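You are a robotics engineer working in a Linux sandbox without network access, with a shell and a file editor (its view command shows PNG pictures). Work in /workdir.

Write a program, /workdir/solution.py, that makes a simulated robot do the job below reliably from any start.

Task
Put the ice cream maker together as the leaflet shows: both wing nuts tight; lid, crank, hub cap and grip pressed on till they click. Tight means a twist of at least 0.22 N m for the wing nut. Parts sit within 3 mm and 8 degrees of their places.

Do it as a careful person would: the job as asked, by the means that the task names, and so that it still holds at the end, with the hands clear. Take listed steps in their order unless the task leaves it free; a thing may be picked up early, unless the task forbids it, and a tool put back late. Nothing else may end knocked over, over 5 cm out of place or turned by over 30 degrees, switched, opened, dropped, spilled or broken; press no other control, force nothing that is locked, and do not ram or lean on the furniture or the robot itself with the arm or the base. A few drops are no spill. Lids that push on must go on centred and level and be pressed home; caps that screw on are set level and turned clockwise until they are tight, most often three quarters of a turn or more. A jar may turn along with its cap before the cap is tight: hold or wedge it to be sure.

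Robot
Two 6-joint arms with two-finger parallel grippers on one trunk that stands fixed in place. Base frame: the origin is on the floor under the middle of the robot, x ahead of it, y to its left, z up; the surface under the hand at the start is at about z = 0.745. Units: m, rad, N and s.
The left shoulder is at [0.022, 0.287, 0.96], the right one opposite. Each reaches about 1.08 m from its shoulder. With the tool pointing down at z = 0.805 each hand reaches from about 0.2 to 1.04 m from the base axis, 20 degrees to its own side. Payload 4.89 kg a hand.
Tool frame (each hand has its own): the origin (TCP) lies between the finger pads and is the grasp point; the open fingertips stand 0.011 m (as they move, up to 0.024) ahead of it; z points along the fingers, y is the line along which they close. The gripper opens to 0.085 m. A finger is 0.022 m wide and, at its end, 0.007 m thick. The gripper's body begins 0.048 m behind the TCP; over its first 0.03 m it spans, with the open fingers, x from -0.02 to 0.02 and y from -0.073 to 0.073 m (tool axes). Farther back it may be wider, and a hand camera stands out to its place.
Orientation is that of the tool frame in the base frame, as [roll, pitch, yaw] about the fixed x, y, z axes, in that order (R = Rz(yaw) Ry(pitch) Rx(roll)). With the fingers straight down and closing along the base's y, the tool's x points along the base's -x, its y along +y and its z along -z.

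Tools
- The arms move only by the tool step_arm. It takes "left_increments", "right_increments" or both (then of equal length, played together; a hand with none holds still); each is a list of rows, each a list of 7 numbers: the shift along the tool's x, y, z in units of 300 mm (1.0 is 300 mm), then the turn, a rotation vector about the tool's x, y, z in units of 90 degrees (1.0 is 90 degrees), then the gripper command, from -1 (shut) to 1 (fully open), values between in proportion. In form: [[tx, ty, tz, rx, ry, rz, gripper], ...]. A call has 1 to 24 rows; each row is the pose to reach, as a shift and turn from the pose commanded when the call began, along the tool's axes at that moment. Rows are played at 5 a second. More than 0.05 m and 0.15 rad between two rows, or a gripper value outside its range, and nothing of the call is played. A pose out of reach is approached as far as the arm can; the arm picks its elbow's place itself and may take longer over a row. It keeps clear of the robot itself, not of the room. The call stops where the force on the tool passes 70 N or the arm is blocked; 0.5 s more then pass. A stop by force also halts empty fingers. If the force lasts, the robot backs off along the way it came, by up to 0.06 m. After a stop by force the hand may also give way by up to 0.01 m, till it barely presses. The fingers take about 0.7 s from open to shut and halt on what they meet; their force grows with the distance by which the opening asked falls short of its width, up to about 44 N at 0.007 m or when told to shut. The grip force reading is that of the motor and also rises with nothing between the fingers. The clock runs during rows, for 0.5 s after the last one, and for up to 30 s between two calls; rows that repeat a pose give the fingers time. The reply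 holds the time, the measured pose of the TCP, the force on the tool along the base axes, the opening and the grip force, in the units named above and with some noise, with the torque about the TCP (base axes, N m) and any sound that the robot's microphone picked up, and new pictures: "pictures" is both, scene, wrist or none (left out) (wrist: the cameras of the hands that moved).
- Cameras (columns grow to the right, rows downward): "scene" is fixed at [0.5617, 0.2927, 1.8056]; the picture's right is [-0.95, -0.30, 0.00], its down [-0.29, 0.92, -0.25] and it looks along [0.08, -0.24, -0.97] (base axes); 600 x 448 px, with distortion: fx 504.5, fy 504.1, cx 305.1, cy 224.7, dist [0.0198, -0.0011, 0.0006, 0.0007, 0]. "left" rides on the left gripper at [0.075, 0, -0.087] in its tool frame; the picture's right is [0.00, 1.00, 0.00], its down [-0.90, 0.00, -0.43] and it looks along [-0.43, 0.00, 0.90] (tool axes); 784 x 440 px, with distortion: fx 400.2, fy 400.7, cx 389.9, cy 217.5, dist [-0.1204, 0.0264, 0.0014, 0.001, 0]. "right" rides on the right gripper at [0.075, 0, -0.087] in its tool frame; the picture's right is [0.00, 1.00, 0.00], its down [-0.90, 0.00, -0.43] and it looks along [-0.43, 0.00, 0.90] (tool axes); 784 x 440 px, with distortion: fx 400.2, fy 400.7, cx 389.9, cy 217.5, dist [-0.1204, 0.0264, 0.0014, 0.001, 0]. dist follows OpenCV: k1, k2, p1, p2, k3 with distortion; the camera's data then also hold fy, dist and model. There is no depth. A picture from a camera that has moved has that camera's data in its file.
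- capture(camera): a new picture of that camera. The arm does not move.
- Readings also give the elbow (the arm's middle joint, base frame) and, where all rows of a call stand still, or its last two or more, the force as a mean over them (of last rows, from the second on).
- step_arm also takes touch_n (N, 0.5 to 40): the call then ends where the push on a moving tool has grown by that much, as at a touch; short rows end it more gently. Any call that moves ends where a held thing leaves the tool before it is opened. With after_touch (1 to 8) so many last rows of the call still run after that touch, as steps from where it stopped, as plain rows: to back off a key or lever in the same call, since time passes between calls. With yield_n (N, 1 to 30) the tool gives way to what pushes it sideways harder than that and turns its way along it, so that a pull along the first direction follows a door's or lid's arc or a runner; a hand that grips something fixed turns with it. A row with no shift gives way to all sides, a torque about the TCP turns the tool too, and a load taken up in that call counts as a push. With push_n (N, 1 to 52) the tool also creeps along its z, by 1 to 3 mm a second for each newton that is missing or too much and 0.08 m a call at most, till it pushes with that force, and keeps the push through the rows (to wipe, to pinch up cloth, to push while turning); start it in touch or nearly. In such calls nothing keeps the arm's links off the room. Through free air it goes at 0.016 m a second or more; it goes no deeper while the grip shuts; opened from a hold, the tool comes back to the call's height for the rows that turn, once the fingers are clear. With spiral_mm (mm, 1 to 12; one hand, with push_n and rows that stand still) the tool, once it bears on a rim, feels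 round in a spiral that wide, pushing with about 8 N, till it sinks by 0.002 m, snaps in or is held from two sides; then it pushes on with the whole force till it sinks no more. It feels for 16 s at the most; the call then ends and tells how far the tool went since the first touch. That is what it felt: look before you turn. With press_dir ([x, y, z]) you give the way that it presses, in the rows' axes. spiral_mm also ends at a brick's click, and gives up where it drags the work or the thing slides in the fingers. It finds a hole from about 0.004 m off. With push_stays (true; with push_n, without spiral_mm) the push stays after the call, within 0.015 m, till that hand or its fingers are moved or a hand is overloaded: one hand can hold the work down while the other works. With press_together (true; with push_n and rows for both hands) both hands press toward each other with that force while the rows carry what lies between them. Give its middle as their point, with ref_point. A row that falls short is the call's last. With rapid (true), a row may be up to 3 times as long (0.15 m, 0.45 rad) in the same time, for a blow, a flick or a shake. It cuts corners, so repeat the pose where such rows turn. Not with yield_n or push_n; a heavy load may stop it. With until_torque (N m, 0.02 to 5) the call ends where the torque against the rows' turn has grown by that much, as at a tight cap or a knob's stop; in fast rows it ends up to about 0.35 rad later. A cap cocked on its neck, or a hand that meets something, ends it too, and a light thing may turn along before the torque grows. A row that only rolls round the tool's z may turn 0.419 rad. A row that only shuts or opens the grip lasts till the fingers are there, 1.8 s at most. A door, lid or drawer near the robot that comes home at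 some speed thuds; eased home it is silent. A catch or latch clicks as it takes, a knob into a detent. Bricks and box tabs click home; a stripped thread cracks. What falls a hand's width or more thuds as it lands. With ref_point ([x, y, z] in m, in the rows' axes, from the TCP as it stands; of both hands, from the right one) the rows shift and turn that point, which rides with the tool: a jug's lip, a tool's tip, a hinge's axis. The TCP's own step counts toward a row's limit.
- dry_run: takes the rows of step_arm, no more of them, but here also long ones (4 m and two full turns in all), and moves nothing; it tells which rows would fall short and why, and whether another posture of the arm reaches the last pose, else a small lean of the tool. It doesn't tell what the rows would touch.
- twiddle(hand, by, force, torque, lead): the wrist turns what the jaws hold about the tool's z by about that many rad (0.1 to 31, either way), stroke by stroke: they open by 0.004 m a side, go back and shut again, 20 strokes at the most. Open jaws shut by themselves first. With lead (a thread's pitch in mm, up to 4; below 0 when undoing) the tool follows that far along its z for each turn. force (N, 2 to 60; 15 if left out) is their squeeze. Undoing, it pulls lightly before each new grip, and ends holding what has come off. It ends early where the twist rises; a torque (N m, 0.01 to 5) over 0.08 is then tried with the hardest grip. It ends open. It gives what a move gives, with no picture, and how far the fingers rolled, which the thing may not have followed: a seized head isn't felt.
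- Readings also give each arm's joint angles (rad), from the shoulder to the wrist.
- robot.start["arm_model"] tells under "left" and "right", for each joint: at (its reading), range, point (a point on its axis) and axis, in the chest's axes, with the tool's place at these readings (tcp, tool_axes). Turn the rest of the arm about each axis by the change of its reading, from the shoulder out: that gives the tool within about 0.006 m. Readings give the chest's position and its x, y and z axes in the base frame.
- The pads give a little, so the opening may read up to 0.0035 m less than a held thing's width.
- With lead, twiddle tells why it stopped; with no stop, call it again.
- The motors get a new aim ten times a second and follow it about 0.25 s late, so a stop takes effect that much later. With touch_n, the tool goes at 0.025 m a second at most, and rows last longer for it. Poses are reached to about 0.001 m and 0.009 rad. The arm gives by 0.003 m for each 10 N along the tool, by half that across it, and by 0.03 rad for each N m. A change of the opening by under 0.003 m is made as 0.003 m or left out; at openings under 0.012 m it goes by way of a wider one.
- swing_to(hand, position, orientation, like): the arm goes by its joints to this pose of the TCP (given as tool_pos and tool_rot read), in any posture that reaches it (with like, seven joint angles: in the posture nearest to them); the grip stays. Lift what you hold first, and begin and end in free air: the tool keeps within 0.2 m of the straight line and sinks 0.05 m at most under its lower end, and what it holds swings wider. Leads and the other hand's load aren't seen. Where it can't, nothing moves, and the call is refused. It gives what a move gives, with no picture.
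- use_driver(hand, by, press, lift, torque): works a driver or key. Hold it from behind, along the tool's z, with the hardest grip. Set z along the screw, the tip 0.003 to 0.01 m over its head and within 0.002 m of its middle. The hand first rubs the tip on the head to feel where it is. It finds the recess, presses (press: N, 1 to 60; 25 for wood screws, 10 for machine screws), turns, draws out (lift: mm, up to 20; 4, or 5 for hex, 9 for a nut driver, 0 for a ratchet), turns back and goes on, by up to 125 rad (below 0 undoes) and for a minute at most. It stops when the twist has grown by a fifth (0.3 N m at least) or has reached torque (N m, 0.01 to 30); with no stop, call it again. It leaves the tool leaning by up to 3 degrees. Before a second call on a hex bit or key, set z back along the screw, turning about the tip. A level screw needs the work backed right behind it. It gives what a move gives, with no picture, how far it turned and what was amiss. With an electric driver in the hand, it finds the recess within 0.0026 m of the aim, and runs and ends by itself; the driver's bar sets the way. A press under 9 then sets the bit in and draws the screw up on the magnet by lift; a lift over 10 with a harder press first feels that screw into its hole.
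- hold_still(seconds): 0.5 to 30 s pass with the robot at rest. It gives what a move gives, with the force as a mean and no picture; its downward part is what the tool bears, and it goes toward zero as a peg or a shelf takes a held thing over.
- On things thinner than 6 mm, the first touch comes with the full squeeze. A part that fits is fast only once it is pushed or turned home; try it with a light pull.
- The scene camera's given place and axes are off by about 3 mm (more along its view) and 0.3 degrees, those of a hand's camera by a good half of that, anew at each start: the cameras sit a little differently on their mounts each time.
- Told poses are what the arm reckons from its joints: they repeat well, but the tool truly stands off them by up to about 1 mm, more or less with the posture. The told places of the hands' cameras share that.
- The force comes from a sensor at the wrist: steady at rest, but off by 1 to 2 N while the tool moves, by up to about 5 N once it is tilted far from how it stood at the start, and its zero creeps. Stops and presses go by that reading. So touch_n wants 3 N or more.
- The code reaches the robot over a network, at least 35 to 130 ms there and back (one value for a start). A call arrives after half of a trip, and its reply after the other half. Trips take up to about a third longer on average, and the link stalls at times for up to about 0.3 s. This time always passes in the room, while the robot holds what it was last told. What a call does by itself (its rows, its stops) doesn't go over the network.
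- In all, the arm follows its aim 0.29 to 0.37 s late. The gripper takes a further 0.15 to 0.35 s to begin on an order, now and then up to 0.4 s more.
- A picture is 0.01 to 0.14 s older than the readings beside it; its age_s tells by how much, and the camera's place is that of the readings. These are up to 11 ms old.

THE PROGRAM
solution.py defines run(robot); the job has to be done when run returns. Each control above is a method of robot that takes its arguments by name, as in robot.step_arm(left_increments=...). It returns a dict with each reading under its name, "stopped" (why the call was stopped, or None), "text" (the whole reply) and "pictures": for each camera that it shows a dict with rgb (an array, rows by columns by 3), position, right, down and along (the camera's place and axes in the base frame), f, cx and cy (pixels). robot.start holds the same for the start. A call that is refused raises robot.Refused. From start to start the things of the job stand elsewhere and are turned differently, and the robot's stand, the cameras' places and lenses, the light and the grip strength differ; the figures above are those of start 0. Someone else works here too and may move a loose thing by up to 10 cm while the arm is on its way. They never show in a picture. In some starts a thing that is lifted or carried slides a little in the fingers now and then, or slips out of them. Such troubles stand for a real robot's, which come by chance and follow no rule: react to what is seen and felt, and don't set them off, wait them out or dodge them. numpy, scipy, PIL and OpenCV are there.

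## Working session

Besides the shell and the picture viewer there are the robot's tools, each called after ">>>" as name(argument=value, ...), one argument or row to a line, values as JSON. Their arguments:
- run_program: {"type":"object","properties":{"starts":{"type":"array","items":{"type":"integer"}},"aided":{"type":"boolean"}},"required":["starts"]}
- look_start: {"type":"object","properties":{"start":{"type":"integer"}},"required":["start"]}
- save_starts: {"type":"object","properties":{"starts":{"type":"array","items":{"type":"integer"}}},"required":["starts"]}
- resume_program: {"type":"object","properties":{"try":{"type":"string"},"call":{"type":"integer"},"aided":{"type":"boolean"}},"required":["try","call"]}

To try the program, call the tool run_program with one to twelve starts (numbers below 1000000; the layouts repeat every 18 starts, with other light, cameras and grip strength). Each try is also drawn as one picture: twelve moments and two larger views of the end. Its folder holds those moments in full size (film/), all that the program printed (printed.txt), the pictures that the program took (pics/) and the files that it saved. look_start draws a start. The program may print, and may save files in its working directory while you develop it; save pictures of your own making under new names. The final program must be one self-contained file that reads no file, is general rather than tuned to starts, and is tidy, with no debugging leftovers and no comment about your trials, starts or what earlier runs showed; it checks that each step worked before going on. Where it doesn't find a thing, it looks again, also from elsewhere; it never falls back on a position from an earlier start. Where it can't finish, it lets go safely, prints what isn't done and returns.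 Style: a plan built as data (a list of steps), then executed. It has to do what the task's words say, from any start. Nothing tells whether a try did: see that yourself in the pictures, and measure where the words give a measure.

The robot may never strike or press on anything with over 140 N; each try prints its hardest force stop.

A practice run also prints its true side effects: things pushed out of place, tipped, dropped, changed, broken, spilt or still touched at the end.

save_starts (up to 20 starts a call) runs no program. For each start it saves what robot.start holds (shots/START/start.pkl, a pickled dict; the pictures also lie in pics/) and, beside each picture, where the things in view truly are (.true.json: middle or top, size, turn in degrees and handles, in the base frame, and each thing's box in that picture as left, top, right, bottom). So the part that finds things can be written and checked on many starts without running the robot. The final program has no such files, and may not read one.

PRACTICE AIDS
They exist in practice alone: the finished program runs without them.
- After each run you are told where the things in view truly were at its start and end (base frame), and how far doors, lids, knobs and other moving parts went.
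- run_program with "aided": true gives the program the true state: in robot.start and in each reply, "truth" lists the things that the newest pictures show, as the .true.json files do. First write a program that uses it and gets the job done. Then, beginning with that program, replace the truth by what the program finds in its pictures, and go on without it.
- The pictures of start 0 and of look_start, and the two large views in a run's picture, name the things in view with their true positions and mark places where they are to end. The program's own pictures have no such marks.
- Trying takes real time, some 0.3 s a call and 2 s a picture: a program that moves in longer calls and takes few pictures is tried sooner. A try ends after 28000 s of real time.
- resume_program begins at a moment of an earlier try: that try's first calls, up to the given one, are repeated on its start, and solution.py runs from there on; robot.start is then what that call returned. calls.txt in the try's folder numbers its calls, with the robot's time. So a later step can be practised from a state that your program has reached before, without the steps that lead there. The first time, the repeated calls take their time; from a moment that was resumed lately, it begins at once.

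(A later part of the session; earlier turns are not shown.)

```bash
cd /workdir; cat src/e_arm.py; cat dev/tail.py; cat dev/build.sh
```

```text
# ---------------------------------------------------------------- arms

DOWN = pose(np.diag([-1.0, 1, -1]))
UPPER_ARM, FOREARM, WRIST, WRIST_ASIDE, TOOL_LENGTH = 0.425, 0.392, 0.1, 0.134, 0.242
WIDE_OPEN = 0.085
MOST_ROLL = 2.97


class Trouble(Exception):
    """A step didn't go as it should."""


class Lost(Trouble):
    """A part is nowhere to be seen."""


@functools.lru_cache(maxsize=None)
def gripper_skin(width_mm):
    """Points on the gripper in the tool frame, and the extra room that each needs."""
    pieces = [carry(at, shape.skin) for shape, at in gripper(width_mm * MM)] + [HOUSING.skin]
    room = [np.full(len(points), extra * MM) for points, extra in zip(pieces, (0, 0, 1.5, 1.5, 4, 4))]
    return np.vstack(pieces), np.concatenate(room)


class Hand:
    """One arm with its gripper and camera."""

    def __init__(self, robot, side, room, latest):
        self.robot, self.side, self.room, self.latest = robot, side, room, latest
        self.sign = 1 if side == "left" else -1
        self.base = np.add(latest["chest position"], robot.start["arm_model"][side]["point"][0])
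        self.jaw = 1.0
        self.load = None  # the thing that it holds
        self.held_at = np.eye(4)  # the pose of that thing in the tool frame
        self.held_width = 0.0
        self.taken_from = None  # the pose in which that thing lay
        self.sounds = ""
        self.idle = np.zeros(3), np.zeros(3)  # the readings of force and torque in free air
        self.lens = View(robot.start["pictures"][side], CAMERA)

    # ---- readings

    @property
    def tool(self):
        turned = Rotation.from_euler("xyz", self.latest[self.side + "_tool_rot"])
        return pose(turned.as_matrix(), self.latest[self.side + "_tool_pos"])

    @property
    def width(self):
        return float(np.clip(self.latest[self.side + "_gripper_width"], 0, WIDE_OPEN))

    @property
    def force(self):
        return np.array(self.latest[self.side + "_ft_force"])

    @property
    def torque(self):
        return np.array(self.latest[self.side + "_ft_torque"])

    @property
    def drag(self):
        """The level part of the force that things put on the hand."""
        return (self.force - self.idle[0]) * (1, 1, 0)

    @property
    def contact(self):
        """Where the foot of the held part is borne up, as a level step from its middle."""
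        force, foot = self.force - self.idle[0], self.tool[:3, :3] @ self.held_at[:3, 3]
        return np.cross(Z, self.torque - self.idle[1] - np.cross(foot, force)) / max(force[2], 1)

    @property
    def resistance(self):
        """The torque against a clockwise turn."""
        return (self.torque - self.idle[1])[2]

    @property
    def roll(self):
        return self.posture(self.tool[None])[1][0]

    # ---- where the arm can go

    def posture(self, tools):
        """For a stack of tool poses: in reach or not, the wrist's roll, its zero, points along the links."""
        x, z = tools[:, :3, 0], tools[:, :3, 2]
        wrist = tools[:, :3, 3] - TOOL_LENGTH * z - self.base
        aside = np.minimum(WRIST_ASIDE / np.maximum(norm(wrist[:, :2]), 1e-6), 1)
        waist = np.arctan2(wrist[:, 1], wrist[:, 0]) + self.sign * np.arcsin(aside)
        out = np.c_[np.cos(waist), np.sin(waist), 0 * waist]
        left = np.cross(Z, out)
        zero = unit(np.cross(left, z))
        knee = wrist + WRIST * zero
        ahead, up = np.sum(knee * out, 1), knee[:, 2]
        cosine = (ahead ** 2 + up ** 2 - UPPER_ARM ** 2 - FOREARM ** 2) / (2 * UPPER_ARM * FOREARM)
        bend = np.arccos(np.clip(cosine, -1, 1))
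        lean = np.arctan2(ahead, up) - np.arctan2(FOREARM * np.sin(bend), UPPER_ARM + FOREARM * np.cos(bend))
        roll = np.arctan2(np.sum(np.cross(zero, x) * z, 1), np.sum(zero * x, 1))
        good = ((bend > 0.3) & (bend < 2.6) & (ahead > 0.15) & (np.abs(roll) < MOST_ROLL)
                & (np.abs(np.sum(z * left, 1)) < 0.9))
        elbow = UPPER_ARM * (np.sin(lean)[:, None] * out + np.cos(lean)[:, None] * Z)
        across = self.sign * WRIST_ASIDE * left
        links = [wrist + k * z for k in (0.04, 0, -0.03)] + [knee + k * across for k in (-0.2, 0.2, 0.6)]
        links += [knee + across + k * (elbow - knee - across) for k in np.linspace(0, 1, 8)]
        return good, roll, zero, np.stack(links, 1) + self.base

    def reaches(self, *tools):
        return bool(self.posture(np.array(tools))[0].all())

    def clearance(self, tools, width=None, skip=(), load=None):
        """For each tool pose, how far arm, gripper and load keep from the table and the things on it."""
        tools = np.array(tools)
        points, extra = gripper_skin(round(self.width / MM if width is None else width / MM))
        if load is None and self.load:
            load = self.load.shape, self.held_at
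        if load:
            skin = carry(load[1], load[0].skin[::len(load[0].skin) // 500 + 1])
            points, extra = np.vstack([points, skin]), np.r_[extra, np.zeros(len(skin))]
        near = (self.room.distance(carry(tools, points), skip) - extra).min(1)
        return np.minimum(near, self.room.distance(self.posture(tools)[3], skip, far=0.1).min(1) - 0.06)

    def way(self, start, goal, spacing=0.046, turning=0.135):
        """Poses from start to goal: a straight line, with the wrist's roll kept inside its range."""
        shares = np.linspace(0, 1, 41)[:, None]
        out = np.tile(np.eye(4), (len(shares), 1, 1))
        out[:, :3, 3] = start[:3, 3] + shares * (goal[:3, 3] - start[:3, 3])
        out[:, :3, 2] = z = unit(start[:3, 2] + shares * (goal[:3, 2] - start[:3, 2]))
        first, last = self.posture(np.array([start, goal]))[1]
        roll, zero = first + shares * (last - first), self.posture(out)[2]
        out[:, :3, 0] = np.cos(roll) * zero + np.sin(roll) * np.cross(z, zero)
        out[:, :3, 1] = np.cross(z, out[:, :3, 0])
        turns = norm(rotvec(np.swapaxes(out[:-1, :3, :3], 1, 2) @ out[1:, :3, :3]))
        effort = np.r_[0, np.cumsum(np.maximum(gap(start, goal)[0] / 40 / spacing, turns / turning) + 1e-9)]
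        marks = np.interp(np.linspace(0, effort[-1], int(np.ceil(effort[-1])) + 1)[1:], effort, np.arange(41))
        return np.array([blend(out[min(int(m), 39)], out[min(int(m), 39) + 1], m - min(int(m), 39))[0] for m in marks])

    def raised(self, tool, height):
        """The pose lifted to a height, and drawn in as far as the arm needs for that."""
        tool = shift(0, 0, max(0, height - tool[2, 3])) @ tool
        inward = unit((self.base - tool[:3, 3]) * (1, 1, 0))
        for back in np.arange(0, 0.2, 0.02):
            if self.reaches(shift(back * inward) @ tool):
                return shift(back * inward) @ tool
        return tool

    def is_clear(self, start, goal, room):
        tools = self.way(start, goal, 0.02, 0.12)
        return self.clearance(tools).min() > room

    def way_out(self, tool, room):
        """The nearest pose beside this one that has a clear way to it and a clear way up."""
        for aside in np.vstack([[0, 0], *[circle(far, count=8) for far in (0.02, 0.045, 0.08)]]):
            out = shift(*aside, 0) @ tool
            if self.reaches(out) and self.is_clear(tool, out, room) and self.is_clear(out, self.raised(out, 1.05), room):
                return out
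        return tool

    def arch(self, start, goal, room, margin=0.025):
        """The corners of the lowest way up, over and down to a pose that keeps clear of things; None if there is none."""
        best, most = None, 1.5 * MM
        for height in [0, *np.arange(min(start[2, 3], goal[2, 3]) + 0.03, 1.22, 0.03)]:
            stops = [start, self.raised(start, height), self.raised(goal, height), goal]
            legs = [self.way(a, b, 0.02, 0.12) for a, b in zip(stops[1:], stops[2:])]
            over = self.clearance(legs[0]).min() if self.posture(np.concatenate(legs)[1:])[0].all() else 0
            if over > most and self.is_clear(*stops[:2], room) and self.is_clear(*stops[2:], MM):
                best, most = stops, over
                if over > margin:
                    break
        return best

    def skim(self, start, goal, room, margin=0.025):
        """Stops on a way that keeps a load as low over the things as is safe; None if there is none."""
        stops = np.concatenate([[start], self.way(start, goal, 0.02, 0.13)])
        heights, low = stops[:, 2, 3], np.ones(len(stops), bool)
        heights[:] = heights.min()
        while low.any() and heights.max() < 1.22:
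            low[low] = self.clearance(stops[low]) < margin
            heights[low] += 0.01
        heights[[0, -1]] = np.maximum(heights[[0, -1]], (start[2, 3], goal[2, 3]))
        ridge = np.minimum(np.maximum.accumulate(heights), np.maximum.accumulate(heights[::-1])[::-1])
        heights[:] = maximum_filter1d(ridge, 3)
        clear = (self.reaches(*stops) and self.clearance(stops).min() > margin / 2
                 and self.is_clear(start, stops[0], room) and self.is_clear(stops[-1], goal, MM))
        return list(stops) if clear else None

    def route(self, goal):
        """Poses along a clear way to a pose."""
        start = self.tool
        room = min(MM, self.clearance([start])[0] - 2 * MM)
        stops = (self.load and self.skim(start, goal, room) or self.arch(start, goal, room)
                 or self.arch(self.way_out(start, room), self.way_out(goal, MM), room))
        if not stops:
            raise Trouble(f"the {self.side} arm finds no clear way")
        legs = [(a, b) for a, b in zip([start, *stops], [*stops, goal]) if max(gap(a, b)) > 1e-6] or [(start, goal)]
        return np.concatenate([self.way(a, b, self.spacing(a, b)) for a, b in legs])

    def spacing(self, start, goal):
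        """How far to go in a row: least when coming down among the things."""
        if goal[2, 3] < min(1.0, start[2, 3] - 0.01):
            return min(0.018 * gap(start, goal)[0] / (start[2, 3] - goal[2, 3]), 0.024)
        return 0.024 if self.load else 0.046

    # ---- moving

    def send(self, steps, **options):
        """Play steps (shift in m, turn in rad, in the tool's axes); tells why it stopped, if it did."""
        rows = [[*np.divide(step[:3], 0.3), *np.divide(step[3:], np.pi / 2), self.jaw] for step in steps]
        try:
            reply = self.robot.step_arm(**{self.side + "_increments": np.array(rows).tolist()}, **options)
        except self.robot.Refused as refusal:
            raise Trouble(f"a move was refused: {refusal}") from refusal
        self.latest.clear()
        self.latest.update(reply)
        self.sounds += str(reply.get("heard", ""))
        if self.load and self.width < self.held_width - 2.5 * MM:
            raise Trouble(f"the {self.unload().name} slipped out of the fingers")
        return reply["stopped"]

    def unload(self):
        """Reckon the held thing as left where it is."""
        thing, self.load = self.load, None
        thing.pose = self.tool @ self.held_at
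        return thing

    def play(self, tools, **options):
        tools = np.concatenate([tools, tools[-1:]])
        for part in np.array_split(tools, -(-len(tools) // 22)):
            steps = inv(self.tool) @ part
            stopped = self.send(np.c_[steps[:, :3, 3], rotvec(steps)], **options)
            if stopped:
                return stopped
        return None

    def slide(self, goal, speed=0.15, **options):
        """Go straight to a pose close by."""
        length, degrees = gap(self.tool, goal)
        count = int(np.ceil(max(length / speed * 5, degrees / 7, 1)))
        return self.play(blend(self.tool, goal, np.arange(1, count + 1) / count), **options)

    def travel(self, goal):
        stopped = self.play(self.route(goal))
        if stopped or gap(self.tool, goal)[0] > 0.01:
            raise Trouble(f"the {self.side} hand didn't get there: {stopped}")

    def settle(self, goal):
        for _ in range(2):
            length, degrees = gap(self.tool, goal)
            if length > 0.6 * MM or degrees > 0.6:
                self.slide(goal)

    def twist(self, degrees, pace, **options):
        """Roll the wrist clockwise, by at most pace degrees a row."""
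        calls = int(np.ceil(abs(degrees) / pace / 22))
        shares = np.linspace(0, 1 / calls, 1 + int(np.ceil(abs(degrees) / pace / calls)))[1:]
        steps = np.outer(np.r_[shares, shares[-1]], (0, 0, 0, 0, 0, np.radians(degrees)))
        return any(self.send(steps, **options) for _ in range(calls))

    def bear_down(self, newtons, shifts=np.zeros((6, 3))):
        """Push straight down, while making level shifts."""
        self.send(np.c_[shifts @ self.tool[:3, :3], 0 * shifts], push_n=newtons, press_dir=(-self.tool[2, :3]).tolist())

    def tare(self):
        """Take the readings of a hand that touches nothing."""
        self.idle = self.force, self.torque

    def ease(self):
        """Give way sideways, till the hand no longer drags at what it holds."""
        for _ in range(4):
            if norm(self.drag) > 2.5:
                self.slide(shift(min(0.2 * norm(self.drag), 1) * MM * unit(self.drag)) @ self.tool)

    def grip(self, width):
        jaw, self.jaw = self.jaw, float(np.clip(2 * width / WIDE_OPEN - 1, -1, 1))
        if jaw != self.jaw:
            self.send(np.zeros((1, 6)))

    def let_go(self):
        """Open the fingers a little, draw them back till they are clear, and open them wide."""
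        if self.load:
            self.unload()
            self.grip(self.width + 0.012)
        backs = [self.tool @ shift(0, 0, -back) for back in np.arange(0.035, 0.2, 0.015)]
        clear = np.minimum(self.clearance(backs), self.clearance(backs, WIDE_OPEN)) > 0.008
        self.slide(backs[np.argmax(clear)], 0.08)
        self.grip(WIDE_OPEN)

    def park(self):
        goal = shift(0.5, 0.52 * self.sign, 1.08) @ DOWN
        if gap(self.tool, goal)[0] > 0.02:
            self.travel(goal)

    # ---- looking

    def lens_at(self, tool, picture=None):
        """The camera's view with the tool at this pose: of a picture, or just to see what would be in sight."""
        view = View(picture, self.lens.eye, tuning=self.lens.tuning) if picture else copy.copy(self.lens)
        view.riders = gripper(self.width) + ([(self.load.shape, self.held_at)] if self.load else [])
        return view.moved(tool)

    def look(self):
        picture = self.robot.capture(camera=self.side)["pictures"][self.side]
        return self.lens_at(camera_pose(picture) @ inv(CAMERA), picture)

    def calibrate(self, views):
        """Find the camera's true place from where its pictures show the open fingers, and its colour cast."""
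        pads = Shape(*[Solid(PAD, depth=(-7.3, 0), at=at @ UPRIGHT, step=1) for _, at in fingers(WIDE_OPEN)])
        own = [view.moved(self.lens.eye @ inv(view.eye)) for view in views]
        for view in own:
            view.riders = []
        bright = np.max([view.rgb for view in own], (0, 3)) > 90

        def fitness(fit):
            """How well the edges fit, and how well the pads' inner sides part dark from bright."""
            wide, mid, slim = [own[0].cover([carry(shift(0, side * by, 0) @ fit.pose, solid.hull)
                                             for solid, side in zip(pads.solids, (1, -1))]) for by in (-0.003, 0, 0.003)]
            return fit.share + bright[wide > mid].mean() - bright[mid > slim].mean()

        give = 2, 2, 2, 0.01, 0.01, 0.01
        seen = max((refine(pads, shift(np.multiply(off, MM)), own[::3], give=give)
                    for off in itertools.product((-2, 2), (-2, 0, 2), (-3, 0, 3))), key=fitness)
        seen = refine(pads, seen.pose, own, give=give, blurs=(1.5, 1, 0.8))
        change = inv(self.lens.eye) @ inv(seen.pose) @ self.lens.eye
        balance(views)
        self.lens.tuning = views[0].tuning
        for view in [*views, self.lens]:
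            view.eye = view.eye @ change

    def viewpoints(self, marks, distance, count, skip=(), avoid=()):
        """Tool poses that show the marked points from several sides."""
        middle = marks.mean(0)
        outward = heading(middle - self.base)
        tools, costs = [], []
        for yaw, lean, (right, down, worse), far in itertools.product(
                (0, 30, -30, 60, -60, 90, -90, 135, -135, 180), (0, 20, 40),
                ((0.6, -0.05, 0), (-0.6, -0.05, 0), (0, -0.3, 0.3), (0, 0, 0.4), (0.6, -0.3, 0.3), (-0.6, -0.3, 0.3)),
                (1, 1.3, 1.7, 2.2)):
            turned = turn(Z, outward) @ turn(Y, -lean) @ turn(Z, yaw) @ DOWN
            target = carry(turned @ self.lens.eye, far * distance * unit([[right, down, 1]]))[0]
            tools.append(shift(middle - target) @ turned)
            costs.append(abs(yaw) / 90 + lean / 40 + worse + 3 * np.log(far))
        tools = np.array(tools)
        costs = np.where(self.posture(tools)[0], costs, np.inf)
        sides = unit((tools @ self.lens.eye)[:, :3, 3] - middle)
        costs += 8 * np.maximum(0, 0.65 - sides[:, 2])
        bodies, chosen = self.room.bodies(skip), []
        taken = [unit(view.eye[:3, 3] - middle) for view in avoid]
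        while len(chosen) < count:
            alike = sum(np.maximum(0, 35 - np.degrees(np.arccos(np.clip(sides @ side, -1, 1)))) / 8 for side in taken)
            k = np.argmin(costs + alike)
            if np.isinf(costs[k]):
                break
            costs[k] = np.inf
            if self.lens_at(tools[k]).sees(marks, bodies).mean() > 0.85 and self.clearance([tools[k]])[0] > 0.02:
                chosen.append(tools[k])
                taken.append(sides[k])
        if not chosen:
            raise Trouble(f"the {self.side} camera can't get a view of it")
        return min(itertools.permutations(chosen), key=lambda order: sum(
            gap(a, b)[0] + gap(a, b)[1] / 200 for a, b in zip((self.tool, *order), order)))

    def look_round(self, marks, distance, count, **more):
        views = []
        for tool in self.viewpoints(marks, distance, count, **more):
            self.travel(tool)
            views.append(self.look())
        return views


# ================= development logging
import pickle, traceback, time
np.set_printoptions(precision=1, suppress=True, linewidth=200)
_log=open('log.txt','w'); _print=print
def log(*a): _log.write(' '.join(map(str,a))+'\n'); _log.flush()
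def print(*a): log(f'PRINT #{_spy.n}',*a)
_TN={'tub':'ice cream maker tub','can':'cream can','dasher':'dasher','bridge':'freezer bridge','bushing':'shaft bushing','lid':'cream can lid','first wing nut':'wing nut','second wing nut':'wing nut','crank':'freezer crank','hub cap':'hub cap','grip':'crank grip'}
_all={}
class Spy:
    def __init__(s,r): s.r=r; s.start=r.start; s.Refused=r.Refused; s.truth=[]; s.n=0; s.t=0; s.pics=[]
    def __getattr__(s,name):
        def call(**k):
            s.n+=1; r=getattr(s.r,name)(**k)
            if name=='capture':
                if r.get('truth'):
                    s.truth=r['truth']
                    for q in s.truth: _all[q['name'],tuple(np.round(q['centre'][:2],2)) if q['name']=='wing nut' else 0]=q
                return r
            s.t=r['time_s']; h=k.get('hand') or ('left' if 'left_increments' in k else 'right')
            opts={a:b for a,b in k.items() if 'increments' not in a and a!='press_dir'}
            extra={a[:28]:str(b)[:90] for a,b in r.items() if not a.startswith(('left_','right_','chest','stopped')) and a not in('text','pictures','time_s','truth') and 'joints allow' not in a}
            rows=k.get(h+'_increments',[])
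            if opts or extra or r['stopped'] or len(rows)==1:
                log(f"   #{s.n} t={s.t} {h[0]} n={len(rows)} p={np.array(r[h+'_tool_pos'])*1000} F={r[h+'_ft_force']} Mz={r[h+'_ft_torque'][2]} w={r[h+'_gripper_width']*1000:.1f}",opts or '',(r['stopped'] or '')[14:70].split(': ')[-1],extra or '')
            return r
        return call
def _err(name,shape,at):
    ts=[t for t in _spy.truth if t['name']==_TN.get(name)]
    if at is None: return 'none'
    c=carry(at,shape.middle[None])[0]; out=f"c={c*1000} yaw={heading(at[:3,0]):.0f} tilt={tilt(at):.1f}"
    if ts:
        t=min(ts,key=lambda t:norm(c-t['centre'])); out+=f" ERR={(c-t['centre'])*1000} true yaw={t['yaw']} tilt={t['tilt']}"
    return out
def _fit(f): return f"share={f.share:.2f} {np.array(f.shares)*100} seen={np.array(f.seen)*100}" if f else 'nofit'
def _wrap(cls,name,after=None,before=None):
    f=getattr(cls,name)
    def g(self,*a,**k):
        pre=before(self,*a,**k) if before else None
        r=f(self,*a,**k)
        if after: after(self,r,pre,*a,**k)
        return r
    setattr(cls,name,g)
def _sv(j):
    out=[]
    for t in j.room.things:
        ts=[q for q in _all.values() if q['name']==_TN.get(t.name)]
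        if t.fitted is None and t.name in _TN: out.append(t.name.split()[-1]+':'+('NONE' if t.pose is None else '?' if not ts else f"{min(norm(t.middle-q['centre']) for q in ts)*1000:.0f}"))
    return ' '.join(out)+f" tub={j.tub.middle*1000} yaw={heading(j.tub.pose[:3,0]):.0f} true={[q['yaw'] for q in _all.values() if 'tub' in q['name']]} boards={[(j.named[k].middle[:2]*100).round().tolist() for k in ('right board','left board') if j.named[k].pose is not None]}"
_wrap(Job,'survey',lambda j,r,p:log(f'survey #{_spy.n} t={_spy.t}',_sv(j)))
_wrap(Room,'polish',lambda j,r,p,t,at,v:log(f' polish #{_spy.n}',t.name,_fit(r),_err(t.name,t.shape,r.pose)))
_wrap(Job,'sight',lambda j,r,p,st,v:log(f' sight #{_spy.n}',st.host,_fit(r),'moved',(j.seat(st)[:3,3]-p[:3,3])*1000,_err(st.host,j.named[st.host].shape,j.named[st.host].pose)),lambda j,st,v:j.seat(st))
_wrap(Job,'fit_tub',lambda j,r,p,v,*a:a or log(f' tub #{_spy.n}',_fit(r),'moved',(r.pose-j.tub.pose)[:3,3]*1000,f"{heading(r.pose[:3,0])-heading(j.tub.pose[:3,0]):.2f}"))
def _g(j,r,p,h,hold,v):
    got=inv(v.eye@inv(h.lens.eye))@r.pose; pin=np.array([hold.pinch.at])*MM
    log(f' gauge #{_spy.n}',_fit(r),'shift',(carry(got,pin)-carry(p,pin))[0]*1000,'turn',np.degrees(rotvec(got@inv(p))),'SLID' if h.held_at is not p else '',_err(h.load.name,h.load.shape,h.tool@h.held_at))
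_wrap(Job,'gauge',_g,lambda j,h,*a,**k:h.held_at)
_wrap(Job,'take',lambda j,r,p,h,t,hold:log(f' took #{_spy.n}',_fit(r),f'w={h.width*1000:.1f}'),lambda j,h,t,hold:log(f' take #{_spy.n}',h.side,t.name,hold.pinch.at,f'open={hold.opening*1000:.0f} cost={hold.cost:.1f} lean {180-tilt(t.pose@inv(hold.at)):.0f}->{180-tilt(hold.goal@inv(hold.at)):.0f} tilt {tilt(t.pose):.0f}->{tilt(hold.goal):.0f}',hold.goal[:3,3]*1000))
_wrap(Job,'drag',lambda j,r,p,t:log(f' dragged #{_spy.n}',t.name,t.middle*1000),lambda j,t:log(f' drag #{_spy.n}',t.name,t.middle*1000))
_wrap(Job,'fit',None,lambda j,st:log(f'STEP {st.part} t={_spy.t} #{_spy.n}'))
_wrap(Job,'pass_ledge',lambda j,r,p,h,g,st,l:log(f' ledge #{_spy.n} {l} calls={_spy.n-p} off={(r-g)[:2,3]*1000} h={j.height(h,st):.1f}'),lambda *a:_spy.n)
_wrap(Job,'catches',lambda j,r,p,h,g,st,l:(r or st.guide is CAN) and log(f' catch #{_spy.n} {r} h={j.height(h,st):.1f} aim={(g-j.seat(st))[:2,3]*1000} foot={(h.tool@h.held_at-j.seat(st))[:2,3]*1000} contact={h.contact[:2]*1000} F={h.force}'))
_wrap(Job,'feel_top',lambda j,r,p,h,*a:log(f' felt #{_spy.n}',(h.held_at-p)[:3,3]*1000),lambda j,h,*a:h.held_at)
_wrap(Job,'insert',lambda j,r,p,h,g,st:log(f' inserted #{_spy.n} h={j.height(h,st):.1f}'))
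for _n in ('lay','click','screw'): _wrap(Job,_n,lambda j,r,p,h,st:log(f' finished #{_spy.n} h={j.height(h,st):.1f} sounds={h.sounds}'))
_wrap(Job,'stroke',lambda j,r,p,h,**k:log(f' stroke #{_spy.n} p={(h.tool@h.held_at)[:3,3]*1000} M={h.resistance:.2f} F={h.force} w={h.width*1000:.1f} {r}'))
_tw=[]
_wrap(Hand,'twist',lambda h,r,p,d,*a,**k:_tw.append(round(float(h.resistance),2)) if d==3 else None)
_wrap(Job,'tighten',lambda j,r,p,h:log(f' tighten #{_spy.n} {_tw} {r}'),lambda *a:_tw.clear())
_wrap(Job,'examine',lambda j,r,p,st,v:log(f' examine #{_spy.n}',_fit(r),'off',(r.pose[:3,3]-j.seat(st)[:3,3])*1000,_err(st.part,j.named[st.part].shape,r.pose)))
_views=[]
def _seen(h,v,p): _views.append(dict(n=_spy.n,side=h.side,eye=v.eye,tool=h.tool,width=h.width,tuning=v.tuning,lens=h.lens.eye,load=h.load and h.load.name,held=h.held_at,truth=_spy.truth,poses={t.name:t.pose for t in h.room.things},top=h.room.top))
_wrap(Hand,'look',_seen)
_run=run
def run(robot):
    global _spy
    _spy=Spy(robot); t0=time.time()
    try: _run(_spy)
    except Exception: log(traceback.format_exc()); _print(traceback.format_exc()[-400:])
    finally: log('END t',_spy.t,'real',round(time.time()-t0),'cpu',round(time.process_time()),'MB',__import__('resource').getrusage(0).ru_maxrss//1024); pickle.dump(_views,open('views.pkl','wb'))
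#!/bin/bash
cd /workdir; cat src/[a-z]_*.py "$@" > solution.py; python -c "import ast;ast.parse(open('solution.py').read())" && wc -l solution.py
```

```bash
cd /workdir; sed -n 288,322p src/g_job.py; cat src/f_grasp.py
```

```text
        if abs(hand.width - hold.pinch.width * MM) > 0.003:
            hand.grip(hold.opening)
            raise Trouble(f"the fingers didn't close on the {thing.name} as they should")
        hand.load, hand.held_at, hand.held_width = thing, shift(missed) @ hold.at, hand.width
        hand.taken_from, thing.pose, thing.fitted, self.misses = thing.pose, None, None, 0
        return fit

    def lift(self, hand):
        hand.slide(shift(0, 0, 0.035) @ hand.tool, 0.05)

    def land(self, hand, tool):
        """Go down to about this pose, till the hand touches something."""
        for height, speed, newtons in ((0.007, 0.025, 4), (-0.005, 0.008, 3), (-0.04, 0.012, 3)):
            if hand.slide(shift(0, 0, height) @ tool, speed, touch_n=newtons):
                break

    def set_down(self, hand, goal, hold=None):
        """Put the held part down in this pose."""
        hand.travel(shift(0, 0, 0.025) @ goal @ inv(hand.held_at))
        if hold:
            self.gauge(hand, hold, hand.look())
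        self.land(hand, goal @ inv(hand.held_at))
        hand.let_go()

    def hold_to_fit(self, step, pinches):
        """The hand and the hold with which a step's part can go straight to its place, if there are such."""
        thing = self.named[step.part]
        spins = range(0, 360, 15 if step.finish == "screw" or not thing.alike else 360 // thing.alike)
        goals = np.array([self.seat(step) @ turn(Z, spin) for spin in spins])
        choices = [hold for pinch in pinches for hold in fitting_holds(pinch)]
        for hand in self.hands_for(thing):
            hold = tilt(thing.pose) < 25 and best_hold(hand, thing, choices, goals, 0, (step.entry + 15) * MM)
            if hold:
                return hand, hold
        return None


# ---------------------------------------------------------------- ways to hold a part

ANY_SPIN, ALONG_Y, ALONG_X = tuple(range(0, 360, 15)), (0, 180), (90, 270)
LEAST_BITE = 1.5  # mm
DRAGS = np.c_[np.vstack([circle(0.012, count=12), circle(0.04, count=12)]), np.zeros(24)]
APPROACHES = [(lean, 0) for lean in range(-70, 71, 10)] + [(0, 7), (0, -7)]  # degrees of lean, mm off the middle


@dataclass
class Pinch:
    """A place on a part, in mm in its own frame, at which the fingers can take it."""
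    at: tuple
    width: float
    bite: float  # how far the fingertips reach past it
    spins: tuple = ANY_SPIN  # degrees about the part's z from its y to the line along which they close
    leans: tuple = (0,)  # degrees about that line by which the tool may lean while the part is fitted


@dataclass
class Hold:
    """One way to hold a part."""
    pinch: Pinch
    at: np.ndarray  # the part's pose in the tool frame
    cost: float
    opening: float = WIDE_OPEN
    goal: np.ndarray = None  # the pose that the part is carried to
    grazes: bool = False  # whether the fingertips must go right down to the surface under them


def reach_for(rot, point, width, bite):
    """The tool pose, so turned, in which the lowest corner of the pads reaches past a point by bite; lengths in mm."""
    aside, _, along = unit(-rot[2] * (1, 0, 1))
    inset = min(11, max(bite, 1) / (2 * abs(aside) + 1e-9))
    spot = np.copysign(11 - inset, aside), 0, fingertip(width * MM) / MM - (bite - inset * abs(aside)) / along
    return pose(rot, point - rot @ spot * MM)


def fitting_holds(pinch):
    """The ways to hold a part from above while it is fitted."""
    for spin, lean, share in itertools.product(pinch.spins, pinch.leans, (1, 0.65)[:1 + (pinch.bite > 7)]):
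        tool = (shift(np.multiply(pinch.at, MM)) @ turn(Z, spin) @ DOWN @ turn(Y, lean)
                @ shift(0, 0, share * pinch.bite * MM - fingertip(pinch.width * MM)))
        yield Hold(pinch, inv(tool), 6 * (1 - share))


def lifting_holds(pinch, at):
    """The ways to get hold of a part that lies in this pose."""
    point = carry(at, np.multiply([pinch.at], MM))[0]
    for spin in pinch.spins:
        axis = (at @ turn(Z, spin))[:3, 1]
        lines = [(axis, 0, 0)] if abs(axis[2]) < 0.55 else []
        if 0.07 < abs(axis[2]) < 0.42 and pinch.spins is not ANY_SPIN:
            lines.append((unit(axis * (1, 1, 0)), abs(axis[2]) * pinch.width / 2, 3))
        bites = {max(share * pinch.bite, LEAST_BITE) for share in (1, 0.6, 0.3, 0)}
        for (line, drop, cost), (lean, aside), bite in itertools.product(lines, APPROACHES, bites):
            down = unit(line[2] * line - Z)
            rot = np.c_[np.cross(line, down), line, down] @ turn(Y, lean)[:3, :3]
            tool = reach_for(rot, point, pinch.width, bite + drop) @ shift(aside * MM, 0, 0)
            grazes = bite < 2.5
            awkward = cost + abs(aside) + grazes * abs(lean)
            yield Hold(pinch, inv(tool) @ at, awkward + 12 / bite - 12 / pinch.bite, grazes=grazes)


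def strain(hand, tools):
    """How awkward each tool pose is; endless where it's out of reach or in the table."""
    good, roll = hand.posture(tools)[:2]
    good &= (tools[:, 2, :3] @ gripper_corners().T).min(1) + tools[:, 2, 3] > TABLE + 0.004
    leans = np.degrees(np.arccos(np.clip(-tools[:, 2, 2], -1, 1)))
    return np.where(good & (leans < 80), (leans / 30) ** 2 + (roll / 2.5) ** 2, np.inf)


@functools.lru_cache(maxsize=None)
def gripper_corners():
    return corners_of(np.vstack([PALM.hull, HOUSING.hull]))


@functools.lru_cache(maxsize=None)
def finger_corners(width_mm):
    return np.vstack([carry(at, shape.hull) for shape, at in fingers(min(width_mm * MM, WIDE_OPEN))])


def crowding(clearance):
    return np.inf if clearance < 0.3 * MM else max(0, 5 - clearance / MM) * 0.8


def grips_well(shape, hold):
    """Whether the pads, as they close, meet the part at the hold's width and well inside their edges."""
    width, points = hold.pinch.width, carry(hold.at, shape.skin) / MM
    x, y, z = points[np.abs(points[:, 1]) < width / 2 + 12].T
    inside = np.minimum(11 - np.abs(x), fingertip(width * MM) / MM - z)
    met, well = y[inside > -1], y[inside > LEAST_BITE]
    return len(well) > 0 and np.ptp(met) < width + 2.5 and np.ptp(well) > max(np.ptp(met), width) - 2.5


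def room_to_take(hand, thing, hold):
    """Set the opening with which the fingers come down best round a part, and tell what that costs."""
    tool, width = thing.pose @ inv(hold.at), hold.pinch.width * MM
    way = [tool @ shift(0, 0, -back) for back in (0.003, 0.015, 0.03, 0.05)]
    room = hand.clearance([tool], width, [thing])[0] + hold.grazes * 0.8 * MM
    if not hand.reaches(*way, shift(0, 0, 0.04) @ tool) or room < 0.3 * MM or not grips_well(thing.shape, hold):
        return np.inf
    best = np.inf
    for spare, cost in ((24, 0), (16, 0.3), (10, 1), (6, 2), (4, 5)):
        opening = min(width + spare * MM, WIDE_OPEN)
        cost += crowding(hand.clearance(way, opening).min())
        if cost < best:
            best, hold.opening = cost, opening
        if best < 1:
            break
    return best


def best_hold(hand, thing, choices, goals, goal_costs, rise, suits=None):
    """The easiest way to take a part and bring it from a height to a goal that suits; None if there is none."""
    taking = strain(hand, np.reshape([thing.pose @ inv(hold.at) for hold in choices], (-1, 4, 4)))
    taking += [hold.cost for hold in choices]
    choices, taking = [hold for hold, cost in zip(choices, taking) if cost < np.inf], taking[taking < np.inf]
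    if not choices or not len(goals):
        return None
    tools = goals[None] @ np.array([inv(hold.at) for hold in choices])[:, None]
    placing = np.maximum(*[strain(hand, (shift(0, 0, up) @ tools).reshape(-1, 4, 4)) for up in (0, rise)])
    costs = taking[:, None] + placing.reshape(len(choices), -1) + goal_costs
    tips = np.array([finger_corners(hold.pinch.width + 12) for hold in choices])
    floors = (goals[:, 2, :3] @ thing.shape.hull.T).min(1) + goals[:, 2, 3]
    costs[(tools[..., 2, :3] @ tips.transpose(0, 2, 1)).min(2) + tools[..., 2, 3] < np.minimum(floors, BOARD) - 4 * MM] = np.inf
    taken, placed, suited = set(), set(), set()
    for _ in range(1500):
        k, g = np.unravel_index(np.argmin(costs), costs.shape)
        if np.isinf(costs[k, g]):
            break
        if k not in taken:
            taken.add(k)
            costs[k] += room_to_take(hand, thing, choices[k])
        elif (k, g) not in placed:
            placed.add((k, g))
            way = [shift(0, 0, up) @ tools[k, g] for up in (0.004, 0.015, 0.03)]
            opening = min(choices[k].pinch.width * MM + 0.012, WIDE_OPEN)
            costs[k, g] += crowding(hand.clearance(way, opening, [thing]).min())
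        elif suits and g not in suited:
            suited.add(g)
            costs[:, g] += 0 if suits(goals[g]) else 50
        else:
            return replace(choices[k], goal=goals[g], cost=costs[k, g])
    return None


def resting_goals(room, thing, up, count=6):
    """Poses on free, flat spots in which to set a part down, and their costs: the more upright, the better.

    up is the direction in the part's frame that points up now.
    """
    shape, lean = thing.shape, angle(up, Z)
    spots = room.free_spots(thing, min(shape.radius, 0.035) + 0.03)
    costs = 8 * norm(spots - thing.middle) + 8 * norm(spots[:, :2] - (0.68, np.sign(thing.middle[1]) * 0.25))
    chosen = []
    for k in np.argsort(costs):
        if len(chosen) < count and all(norm(spots[k] - spots[other]) > 0.07 for other in chosen):
            chosen.append(k)
    goals, goal_costs = [], []
    halfway = [(129 if shape is NUT else 90, 30)] if lean > 115 else []
    axis = X if thing.alike and lean > 165 else np.cross(Z, up) + 1e-9 * X
    for target, cost in [(0, 0), (25, 15), *halfway, (lean, 60)]:
        leaning = swing(turn(axis, target)[:3, 2], Z)
        if shape is CRANK and target == 0:
            leaning = turn(Y, 12)
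        points = carry(leaning, shape.hull)
        leaning = shift(-np.r_[carry(leaning, shape.middle[None])[0, :2], points[:, 2].min()]) @ leaning
        for k, yaw in itertools.product(chosen, range(0, 360, 30)):
            goal = shift(spots[k]) @ turn(Z, yaw) @ leaning
            if room.is_flat(carry(goal, shape.hull) * (1, 1, 0) + spots[k] * Z, thing):
                goals.append(goal)
                goal_costs.append(cost + costs[k])
    return np.array(goals), np.array(goal_costs)


def best_drag(hand, thing):
    """The pose of shut fingertips on top of a part, and the level shift that draws it into the most room; or None."""
    room, points = hand.room, carry(thing.pose, thing.shape.skin)
    top = points[np.argmax(points[:, 2] - 0.5 * norm((points - thing.middle)[:, :2]))]
    column = thing.middle + np.outer((0, 0.05, 0.1), Z)
    shifts = [way for way in DRAGS if room.inside(thing.middle + way) > 0.02
              and min(room.distance(points + share * way, [thing]).min() for share in (0.25, 0.6, 1)) > -2.5 * MM]
    rooms = np.array([np.minimum(distance_to(room.bodies([thing]), column + way, 0.1), 0.1).sum()
                      + 0.3 * min(room.inside(thing.middle + way), 0.1) for way in shifts])
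    tools = np.array([reach_for((turn(Z, yaw) @ DOWN @ turn(Y, lean))[:3, :3], top, 0, 0)
                      for yaw in range(0, 360, 20) for lean in (0, 20, -20, 40, -40)])
    costs = strain(hand, tools)[:, None] - 100 * rooms
    for k, s in zip(*np.unravel_index(np.argsort(costs, None), costs.shape)):
        way = [shift(0, 0, 0.03) @ tools[k], *[shift(share * shifts[s]) @ tools[k] for share in (0, 0.5, 1)]]
        if costs[k, s] < np.inf and hand.reaches(*way) and hand.clearance(way, 0, [thing]).min() > 2 * MM:
            return tools[k], shifts[s]
    return None
```

```bash
cd /workdir; cat src/b_shapes.py | sed -n 95,263p; cat dev/p1.py
```

```text
    def hull(self):
        return corners_of(self.skin)

    def skin(self):
        """Points all over the surface."""
        out = []
        for start, _, _, _, points in self.sides():
            for point in [start, *points]:
                where = self.stations(point)[0]
                out.append(self.sweep(point, where if self.depth is None else np.r_[where[1:-1], self.depth]))
        if self.depth is not None:
            low, high = self.loops[0].min(0), self.loops[0].max(0)
            grid = np.mgrid[low[0]:high[0]:2 * self.step, low[1]:high[1]:2 * self.step].reshape(2, -1).T
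            out += [self.sweep(point, self.depth) for point in grid[self.flat_distance(grid) < -self.step]]
        return carry(self.at, np.vstack(out))


class Shape:
    """Several solids as one thing."""

    def __init__(self, *solids):
        self.solids = solids
        self.skin = np.vstack([solid.skin for solid in solids])
        self.low, self.high = self.skin.min(0), self.skin.max(0)
        self.middle = (self.low + self.high) / 2
        self.radius = norm(self.skin - self.middle).max()

    def edges(self):
        out = []
        for solid in self.solids:
            edges = solid.edges()
            for other in self.solids:
                if other is not solid:
                    edges = edges[other.distance(edges[:, 0]) > 0.3 * MM]
            out.append(edges)
        return np.concatenate(out)

    def hull(self):
        return corners_of(self.skin)

    @functools.lru_cache(maxsize=None)
    def outposts(self, count):
        """A few points of the hull, as far from each other as can be."""
        chosen = [self.hull[np.argmax(norm(self.hull - self.middle))]]
        while len(chosen) < count:
            chosen.append(self.hull[np.argmax(norm(self.hull[:, None] - chosen).min(1))])
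        return np.array(chosen)

    def distance(self, points, far=0.05):
        """Signed distance of points in the shape's frame; beyond far it is only a lower bound."""
        out = norm(np.maximum(np.maximum(self.low - points, points - self.high), 0))
        near = out <= far
        if near.any():
            out[near] = np.min([solid.distance(points[near]) for solid in self.solids], 0)
        return out


def circle(radius, x=0, count=24):
    around = np.linspace(0, 2 * np.pi, count, endpoint=False)
    return np.c_[x + radius * np.cos(around), radius * np.sin(around)]


def oblong(x, y):
    return [(x[0], y[0]), (x[1], y[0]), (x[1], y[1]), (x[0], y[1])]


def box(x, y, z, **more):
    return Solid(oblong(x, y), depth=z, **more)


def rod(radius, z, x=0, y=0, **more):
    return Solid(oblong((0, radius), z), at=shift(x * MM, y * MM, 0), **more)


HALF_TURNS = [np.eye(4), turn(Z, 180)]
UPRIGHT = turn(X, 90)  # stands an outline up in the x-z plane
SIDEWAYS = turn(Z, 90) @ UPRIGHT  # stands it up in the y-z plane
STUD_X, PIN_X = 94, 66

EARS = [box((76.5, 107.5), (-15.5, 15.5), (130, 140), at=half, step=2) for half in HALF_TURNS]
BOLTS = [Solid([(0, 140), (3.8, 140), (3.8, 162), (3, 163), (0, 163)], at=half @ shift(STUD_X * MM, 0, 0))
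         for half in HALF_TURNS]
TUB = Shape(
    Solid([(0, 0), (70, 0), (80, 125), (70.8, 125), (61.5, 16), (0, 16)], step=5),
    Solid([(38.8, 16), (46.5, 16), (46.5, 31.5), (42.8, 31.5), (38.8, 26.5)], step=5),
    *[box((79, 86), (-14, 14), (103, 130), at=half, step=4) for half in HALF_TURNS], *EARS, *BOLTS)
CAN = Shape(Solid([(0, 0), (38, 0), (38, 105), (36, 105), (36, 4), (0, 4)], step=3))
DASHER = Shape(
    Solid([(0, 7), (5, 7), (5, 170.8), (3.8, 172), (0, 172)], step=2),
    Solid(oblong((28, 33.7), (0, 5)), step=3),
    *[box((-29.5, 29.5), (-3, 3), (z - 3, z + 3), step=3) for z in (4, 44, 83.5)],
    *[box((-7, 7), (-1, 1), (5, 86), at=half @ shift(26 * MM, 0, 0) @ turn(Z, 35), step=3) for half in HALF_TURNS])
LID = Shape(Solid([(39, 0), (41.7, 0), (41.7, 11.2), (14, 11.2), (14, 24), (5.75, 24), (5.75, 8), (39, 8)], step=2))
BRIDGE = Shape(Solid(oblong((-108, 108), (-17, 17)), circle(9.5), circle(4.8, -STUD_X, 16), circle(4.8, STUD_X, 16),
                     depth=(0, 12), step=3))
SPANNED_TUB = Shape(*TUB.solids, box((-108, 108), (-17, 17), (140, 152), step=3))
BUSHING = Shape(Solid([(5.4, 0), (7.8, 0), (9, 1.5), (9, 12), (15, 12), (15, 21), (5.4, 21)]))
NUT = Shape(
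    Solid([(4.5, 0), (9, 0), (8.5, 10.7), (4.5, 10.7)]),
    *[Solid([(6, 1), (14.5, 3.5), (21.5, 12.5), (20, 18.5), (16, 19.8), (12, 18.5), (6, 10.7)], depth=(-2, 2),
            at=half @ UPRIGHT) for half in HALF_TURNS])
CRANK = Shape(
    Solid(oblong((5.5, 13), (0, 21.6))),
    box((9, PIN_X), (-7.8, 7.8), (14, 21.6), step=2),
    rod(11, (14, 21.6), PIN_X),
    Solid([(0, 21.6), (3.5, 21.6), (3.5, 45), (2.6, 46), (0, 46)], at=shift(PIN_X * MM, 0, 0)))
CAP = Shape(Solid([(6.2, 0), (10.6, 0), (11, 1), (11, 10), (10, 12.7), (7.5, 16), (4, 17.6), (0, 18), (0, 10), (5.3, 10)]))
GRIP = Shape(Solid([(5, 0), (9, 0), (12.5, 28.5), (13.2, 40.5), (11.4, 46.2), (5.5, 50), (0, 50), (0, 26), (5, 26)]))
STUDS, FORE_STUD, HIND_STUD = Shape(*EARS, *BOLTS), Shape(BOLTS[0]), Shape(BOLTS[1])
SHAFT = Shape(Solid([(0, 100), (5, 100), (5, 170.8), (3.8, 172), (0, 172)]))
PIN = Shape(*CRANK.solids[2:])
PLATE = box((-135, 135), (-140, 140), (0, 10), step=8)
PEG_BOARD = Shape(PLATE, rod(4.2, (10, 23), 60, -60))
RAIL_BOARD = Shape(
    PLATE, rod(4.2, (10, 28), -85, -80), rod(3.5, (10, 24), 70, -80),
    *[box((x - 4, x + 4), (75, 125), (10, 18), step=3) for x in (-50, 50)])
LEAFLET = Shape(Solid([(-95, 0), (100, 0), (97, 265)], depth=(-210, 210), at=SIDEWAYS, step=10))


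def fingertip(width):
    """How far the fingertips stand ahead of the TCP at this opening."""
    return np.sqrt(0.0575 ** 2 - (width / 2 - 0.0057) ** 2) - 0.033


CAMERA = pose(np.array([Y, unit([-0.9022, 0, -0.4315]), unit([-0.4315, 0, 0.9022])]).T, (0.075, 0, -0.087))
PAD = [(-11, -37.5), (11, -37.5), (11, -4.5), (10.4, -2.2), (8.8, -0.6), (6.5, 0),
       (-6.5, 0), (-8.8, -0.6), (-10.4, -2.2), (-11, -4.5)]
FINGER = Shape(
    box((-11, 11), (0, 7.3), (-37.5, 0), step=3),
    Solid([(7.3, -6.5), (11.5, -6.5), (13, -11), (13, -42), (7.3, -42)], depth=(-7.5, 7.5), at=turn(Z, 90) @ UPRIGHT, step=4))
PALM = Shape(
    Solid([(-20, -48), (20, -48), (40, -75), (40, -105), (-40, -105), (-40, -75)], depth=(-20, 20), at=SIDEWAYS, step=8),
    rod(38, (-200, -90), step=14),
    box((-56, -36), (-15, 15), (-120, -83), step=10))
HOUSING = Shape(box((-15, 15), (-15, 50), (-26, 2), at=CAMERA, step=8))


@functools.lru_cache(maxsize=None)
def knuckle(width_mm):
    inner, tip = width_mm / 2, fingertip(width_mm * MM) / MM
    outline = [(inner, tip - 38), (inner + 13, tip - 37), (inner + 30, tip - 44), (max(inner + 30, 67), -72),
               (40, -100), (10, -70)]
    return Shape(Solid(outline, depth=(-18, 18), at=SIDEWAYS, step=7))


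def fingers(width):
    return [(FINGER, half @ shift(0, width / 2, fingertip(width))) for half in HALF_TURNS]


def gripper(width):
    """The shapes of the gripper at this opening, with their poses in the tool frame."""
    links = knuckle(int(round(width / MM / 4)) * 4)
    return fingers(width) + [(links, half) for half in HALF_TURNS] + [(PALM, np.eye(4))]


def distance_to(bodies, points, far=0.05):
    """Distance of points from the nearest of these posed shapes."""
    flat = points.reshape(-1, 3)
    out = np.full(len(flat), np.inf)
    low, high = flat.min(0), flat.max(0)
    for shape, at in bodies:
        middle = carry(at, shape.middle[None])[0]
        apart = norm(middle - np.clip(middle, low, high)) - shape.radius
        out = np.minimum(out, apart if apart > far else shape.distance(carry(inv(at), flat), far))
    return out.reshape(points.shape[:-1])
"""run every step offline from the poses seen earlier, with a stand-in robot"""
from fake import *
NM={'ice cream maker leaflet':'leaflet','ice cream maker tub':'tub','second ice cream maker parts board':'right board','first ice cream maker parts board':'left board','freezer bridge':'bridge','dasher':'dasher','cream can lid':'lid','cream can':'can','freezer crank':'crank','shaft bushing':'bushing','hub cap':'hub cap','crank grip':'grip','wing nut':'first wing nut','wing nut 2':'second wing nut'}
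import types
def F1(at): return types.SimpleNamespace(pose=at,share=1,shares=[1],seen=[1])
def setup(st):
    job=Job(Fake(st)); cache=f'/workdir/data/setup{st}.pkl'
    if not os.path.exists(cache):
        d=dataset(st+18); vs=survey_views(d,False); balance(vs[:6]); balance(vs[6:]); job.room.find_table(vs)
        P=pickle.load(open(f'/workdir/data/poses{st+18}.pkl','rb')); P.update(pickle.load(open(f'/workdir/data/close{st}.pkl','rb')))
        for k,v in P.items(): job.named[NM[k]].pose=v
        for k in ('right board','left board'): job.named[k].pose=true_pose(d['truth'][[a for a,b in NM.items() if b==k][0]])
        t=job.tub; t.pose=label_side(t.pose,vs,job.room.bodies())
        pickle.dump((job.room.top,{k:t.pose for k,t in job.named.items()}),open(cache,'wb'))
    job.room.top,P=pickle.load(open(cache,'rb'))
    for k,v in P.items(): job.named[k].pose=v
    return job
def rig(job,out):
    job.locate=lambda thing:None
    job.gauge=lambda *a,**k:None
    job.fit_tub=lambda v,*a:F1(job.tub.pose); job.sight=lambda *a:None; job.feel_top=lambda *a:None
    job.examine=lambda step,v:F1(job.seat(step))
    def take(hand,thing,hold):
        out.append(f"{hand.side[0]}{thing.name.split()[-1][:3]}({tilt(thing.pose):.0f}>{tilt(hold.goal):.0f} L{180-tilt(thing.pose@inv(hold.at)):.0f}>{180-tilt(hold.goal@inv(hold.at)):.0f} o{hold.opening*1000-hold.pinch.width:.0f} c{hold.cost:.0f})" if hold.cost>6.5 or tilt(thing.pose)>25 and thing.shape is not GRIP else '.')
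        job.robot_width(hold.pinch.width*MM); Job.take(job,hand,thing,hold)
    job.take=take
    def drag(thing):
        p=thing.pose[:3,3]; Job.drag(job,thing); out.append(f'drag{np.round((thing.pose[:3,3]-p)[:2]*1000)}')
    job.drag=drag
    r=job.hands[0].robot
    def rw(w): r.least=w
    job.robot_width=rw
    def regrip(hand,at):
        r.least=0.043; Job.regrip(job,hand,at); r.strokes+=1
    job.regrip=regrip
    def stroke(hand,**k):
        Job.stroke(job,hand,**k); job.tighten(hand); return r.strokes%3==2 and not setattr(r,'strokes',0)
    job.stroke=stroke
    def set_down(hand,goal,hold=None):
        hand.travel(shift(0,0,0.025)@goal@inv(hand.held_at)); hand.slide(goal@inv(hand.held_at)); hand.let_go()
    job.set_down=set_down
if __name__=='__main__':
  import lib
  lib.refine=lambda shape,at,*a,**k: F1(at)
  for st in map(int,sys.argv[1:]):
    job=setup(st); out=[]; t0=time.time(); rig(job,out)
    for step in PLAN:
        thing=job.named[step.part]
        try: job.fit(step)
        except Trouble as e:
            out.append(f'!!{step.part}: {e}'); job.recover(step); job.mount(thing,job.seat(step))
    print(st%18,f"{time.time()-t0:.0f}s t={job.latest['time_s']:.0f}",' '.join(out))
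```

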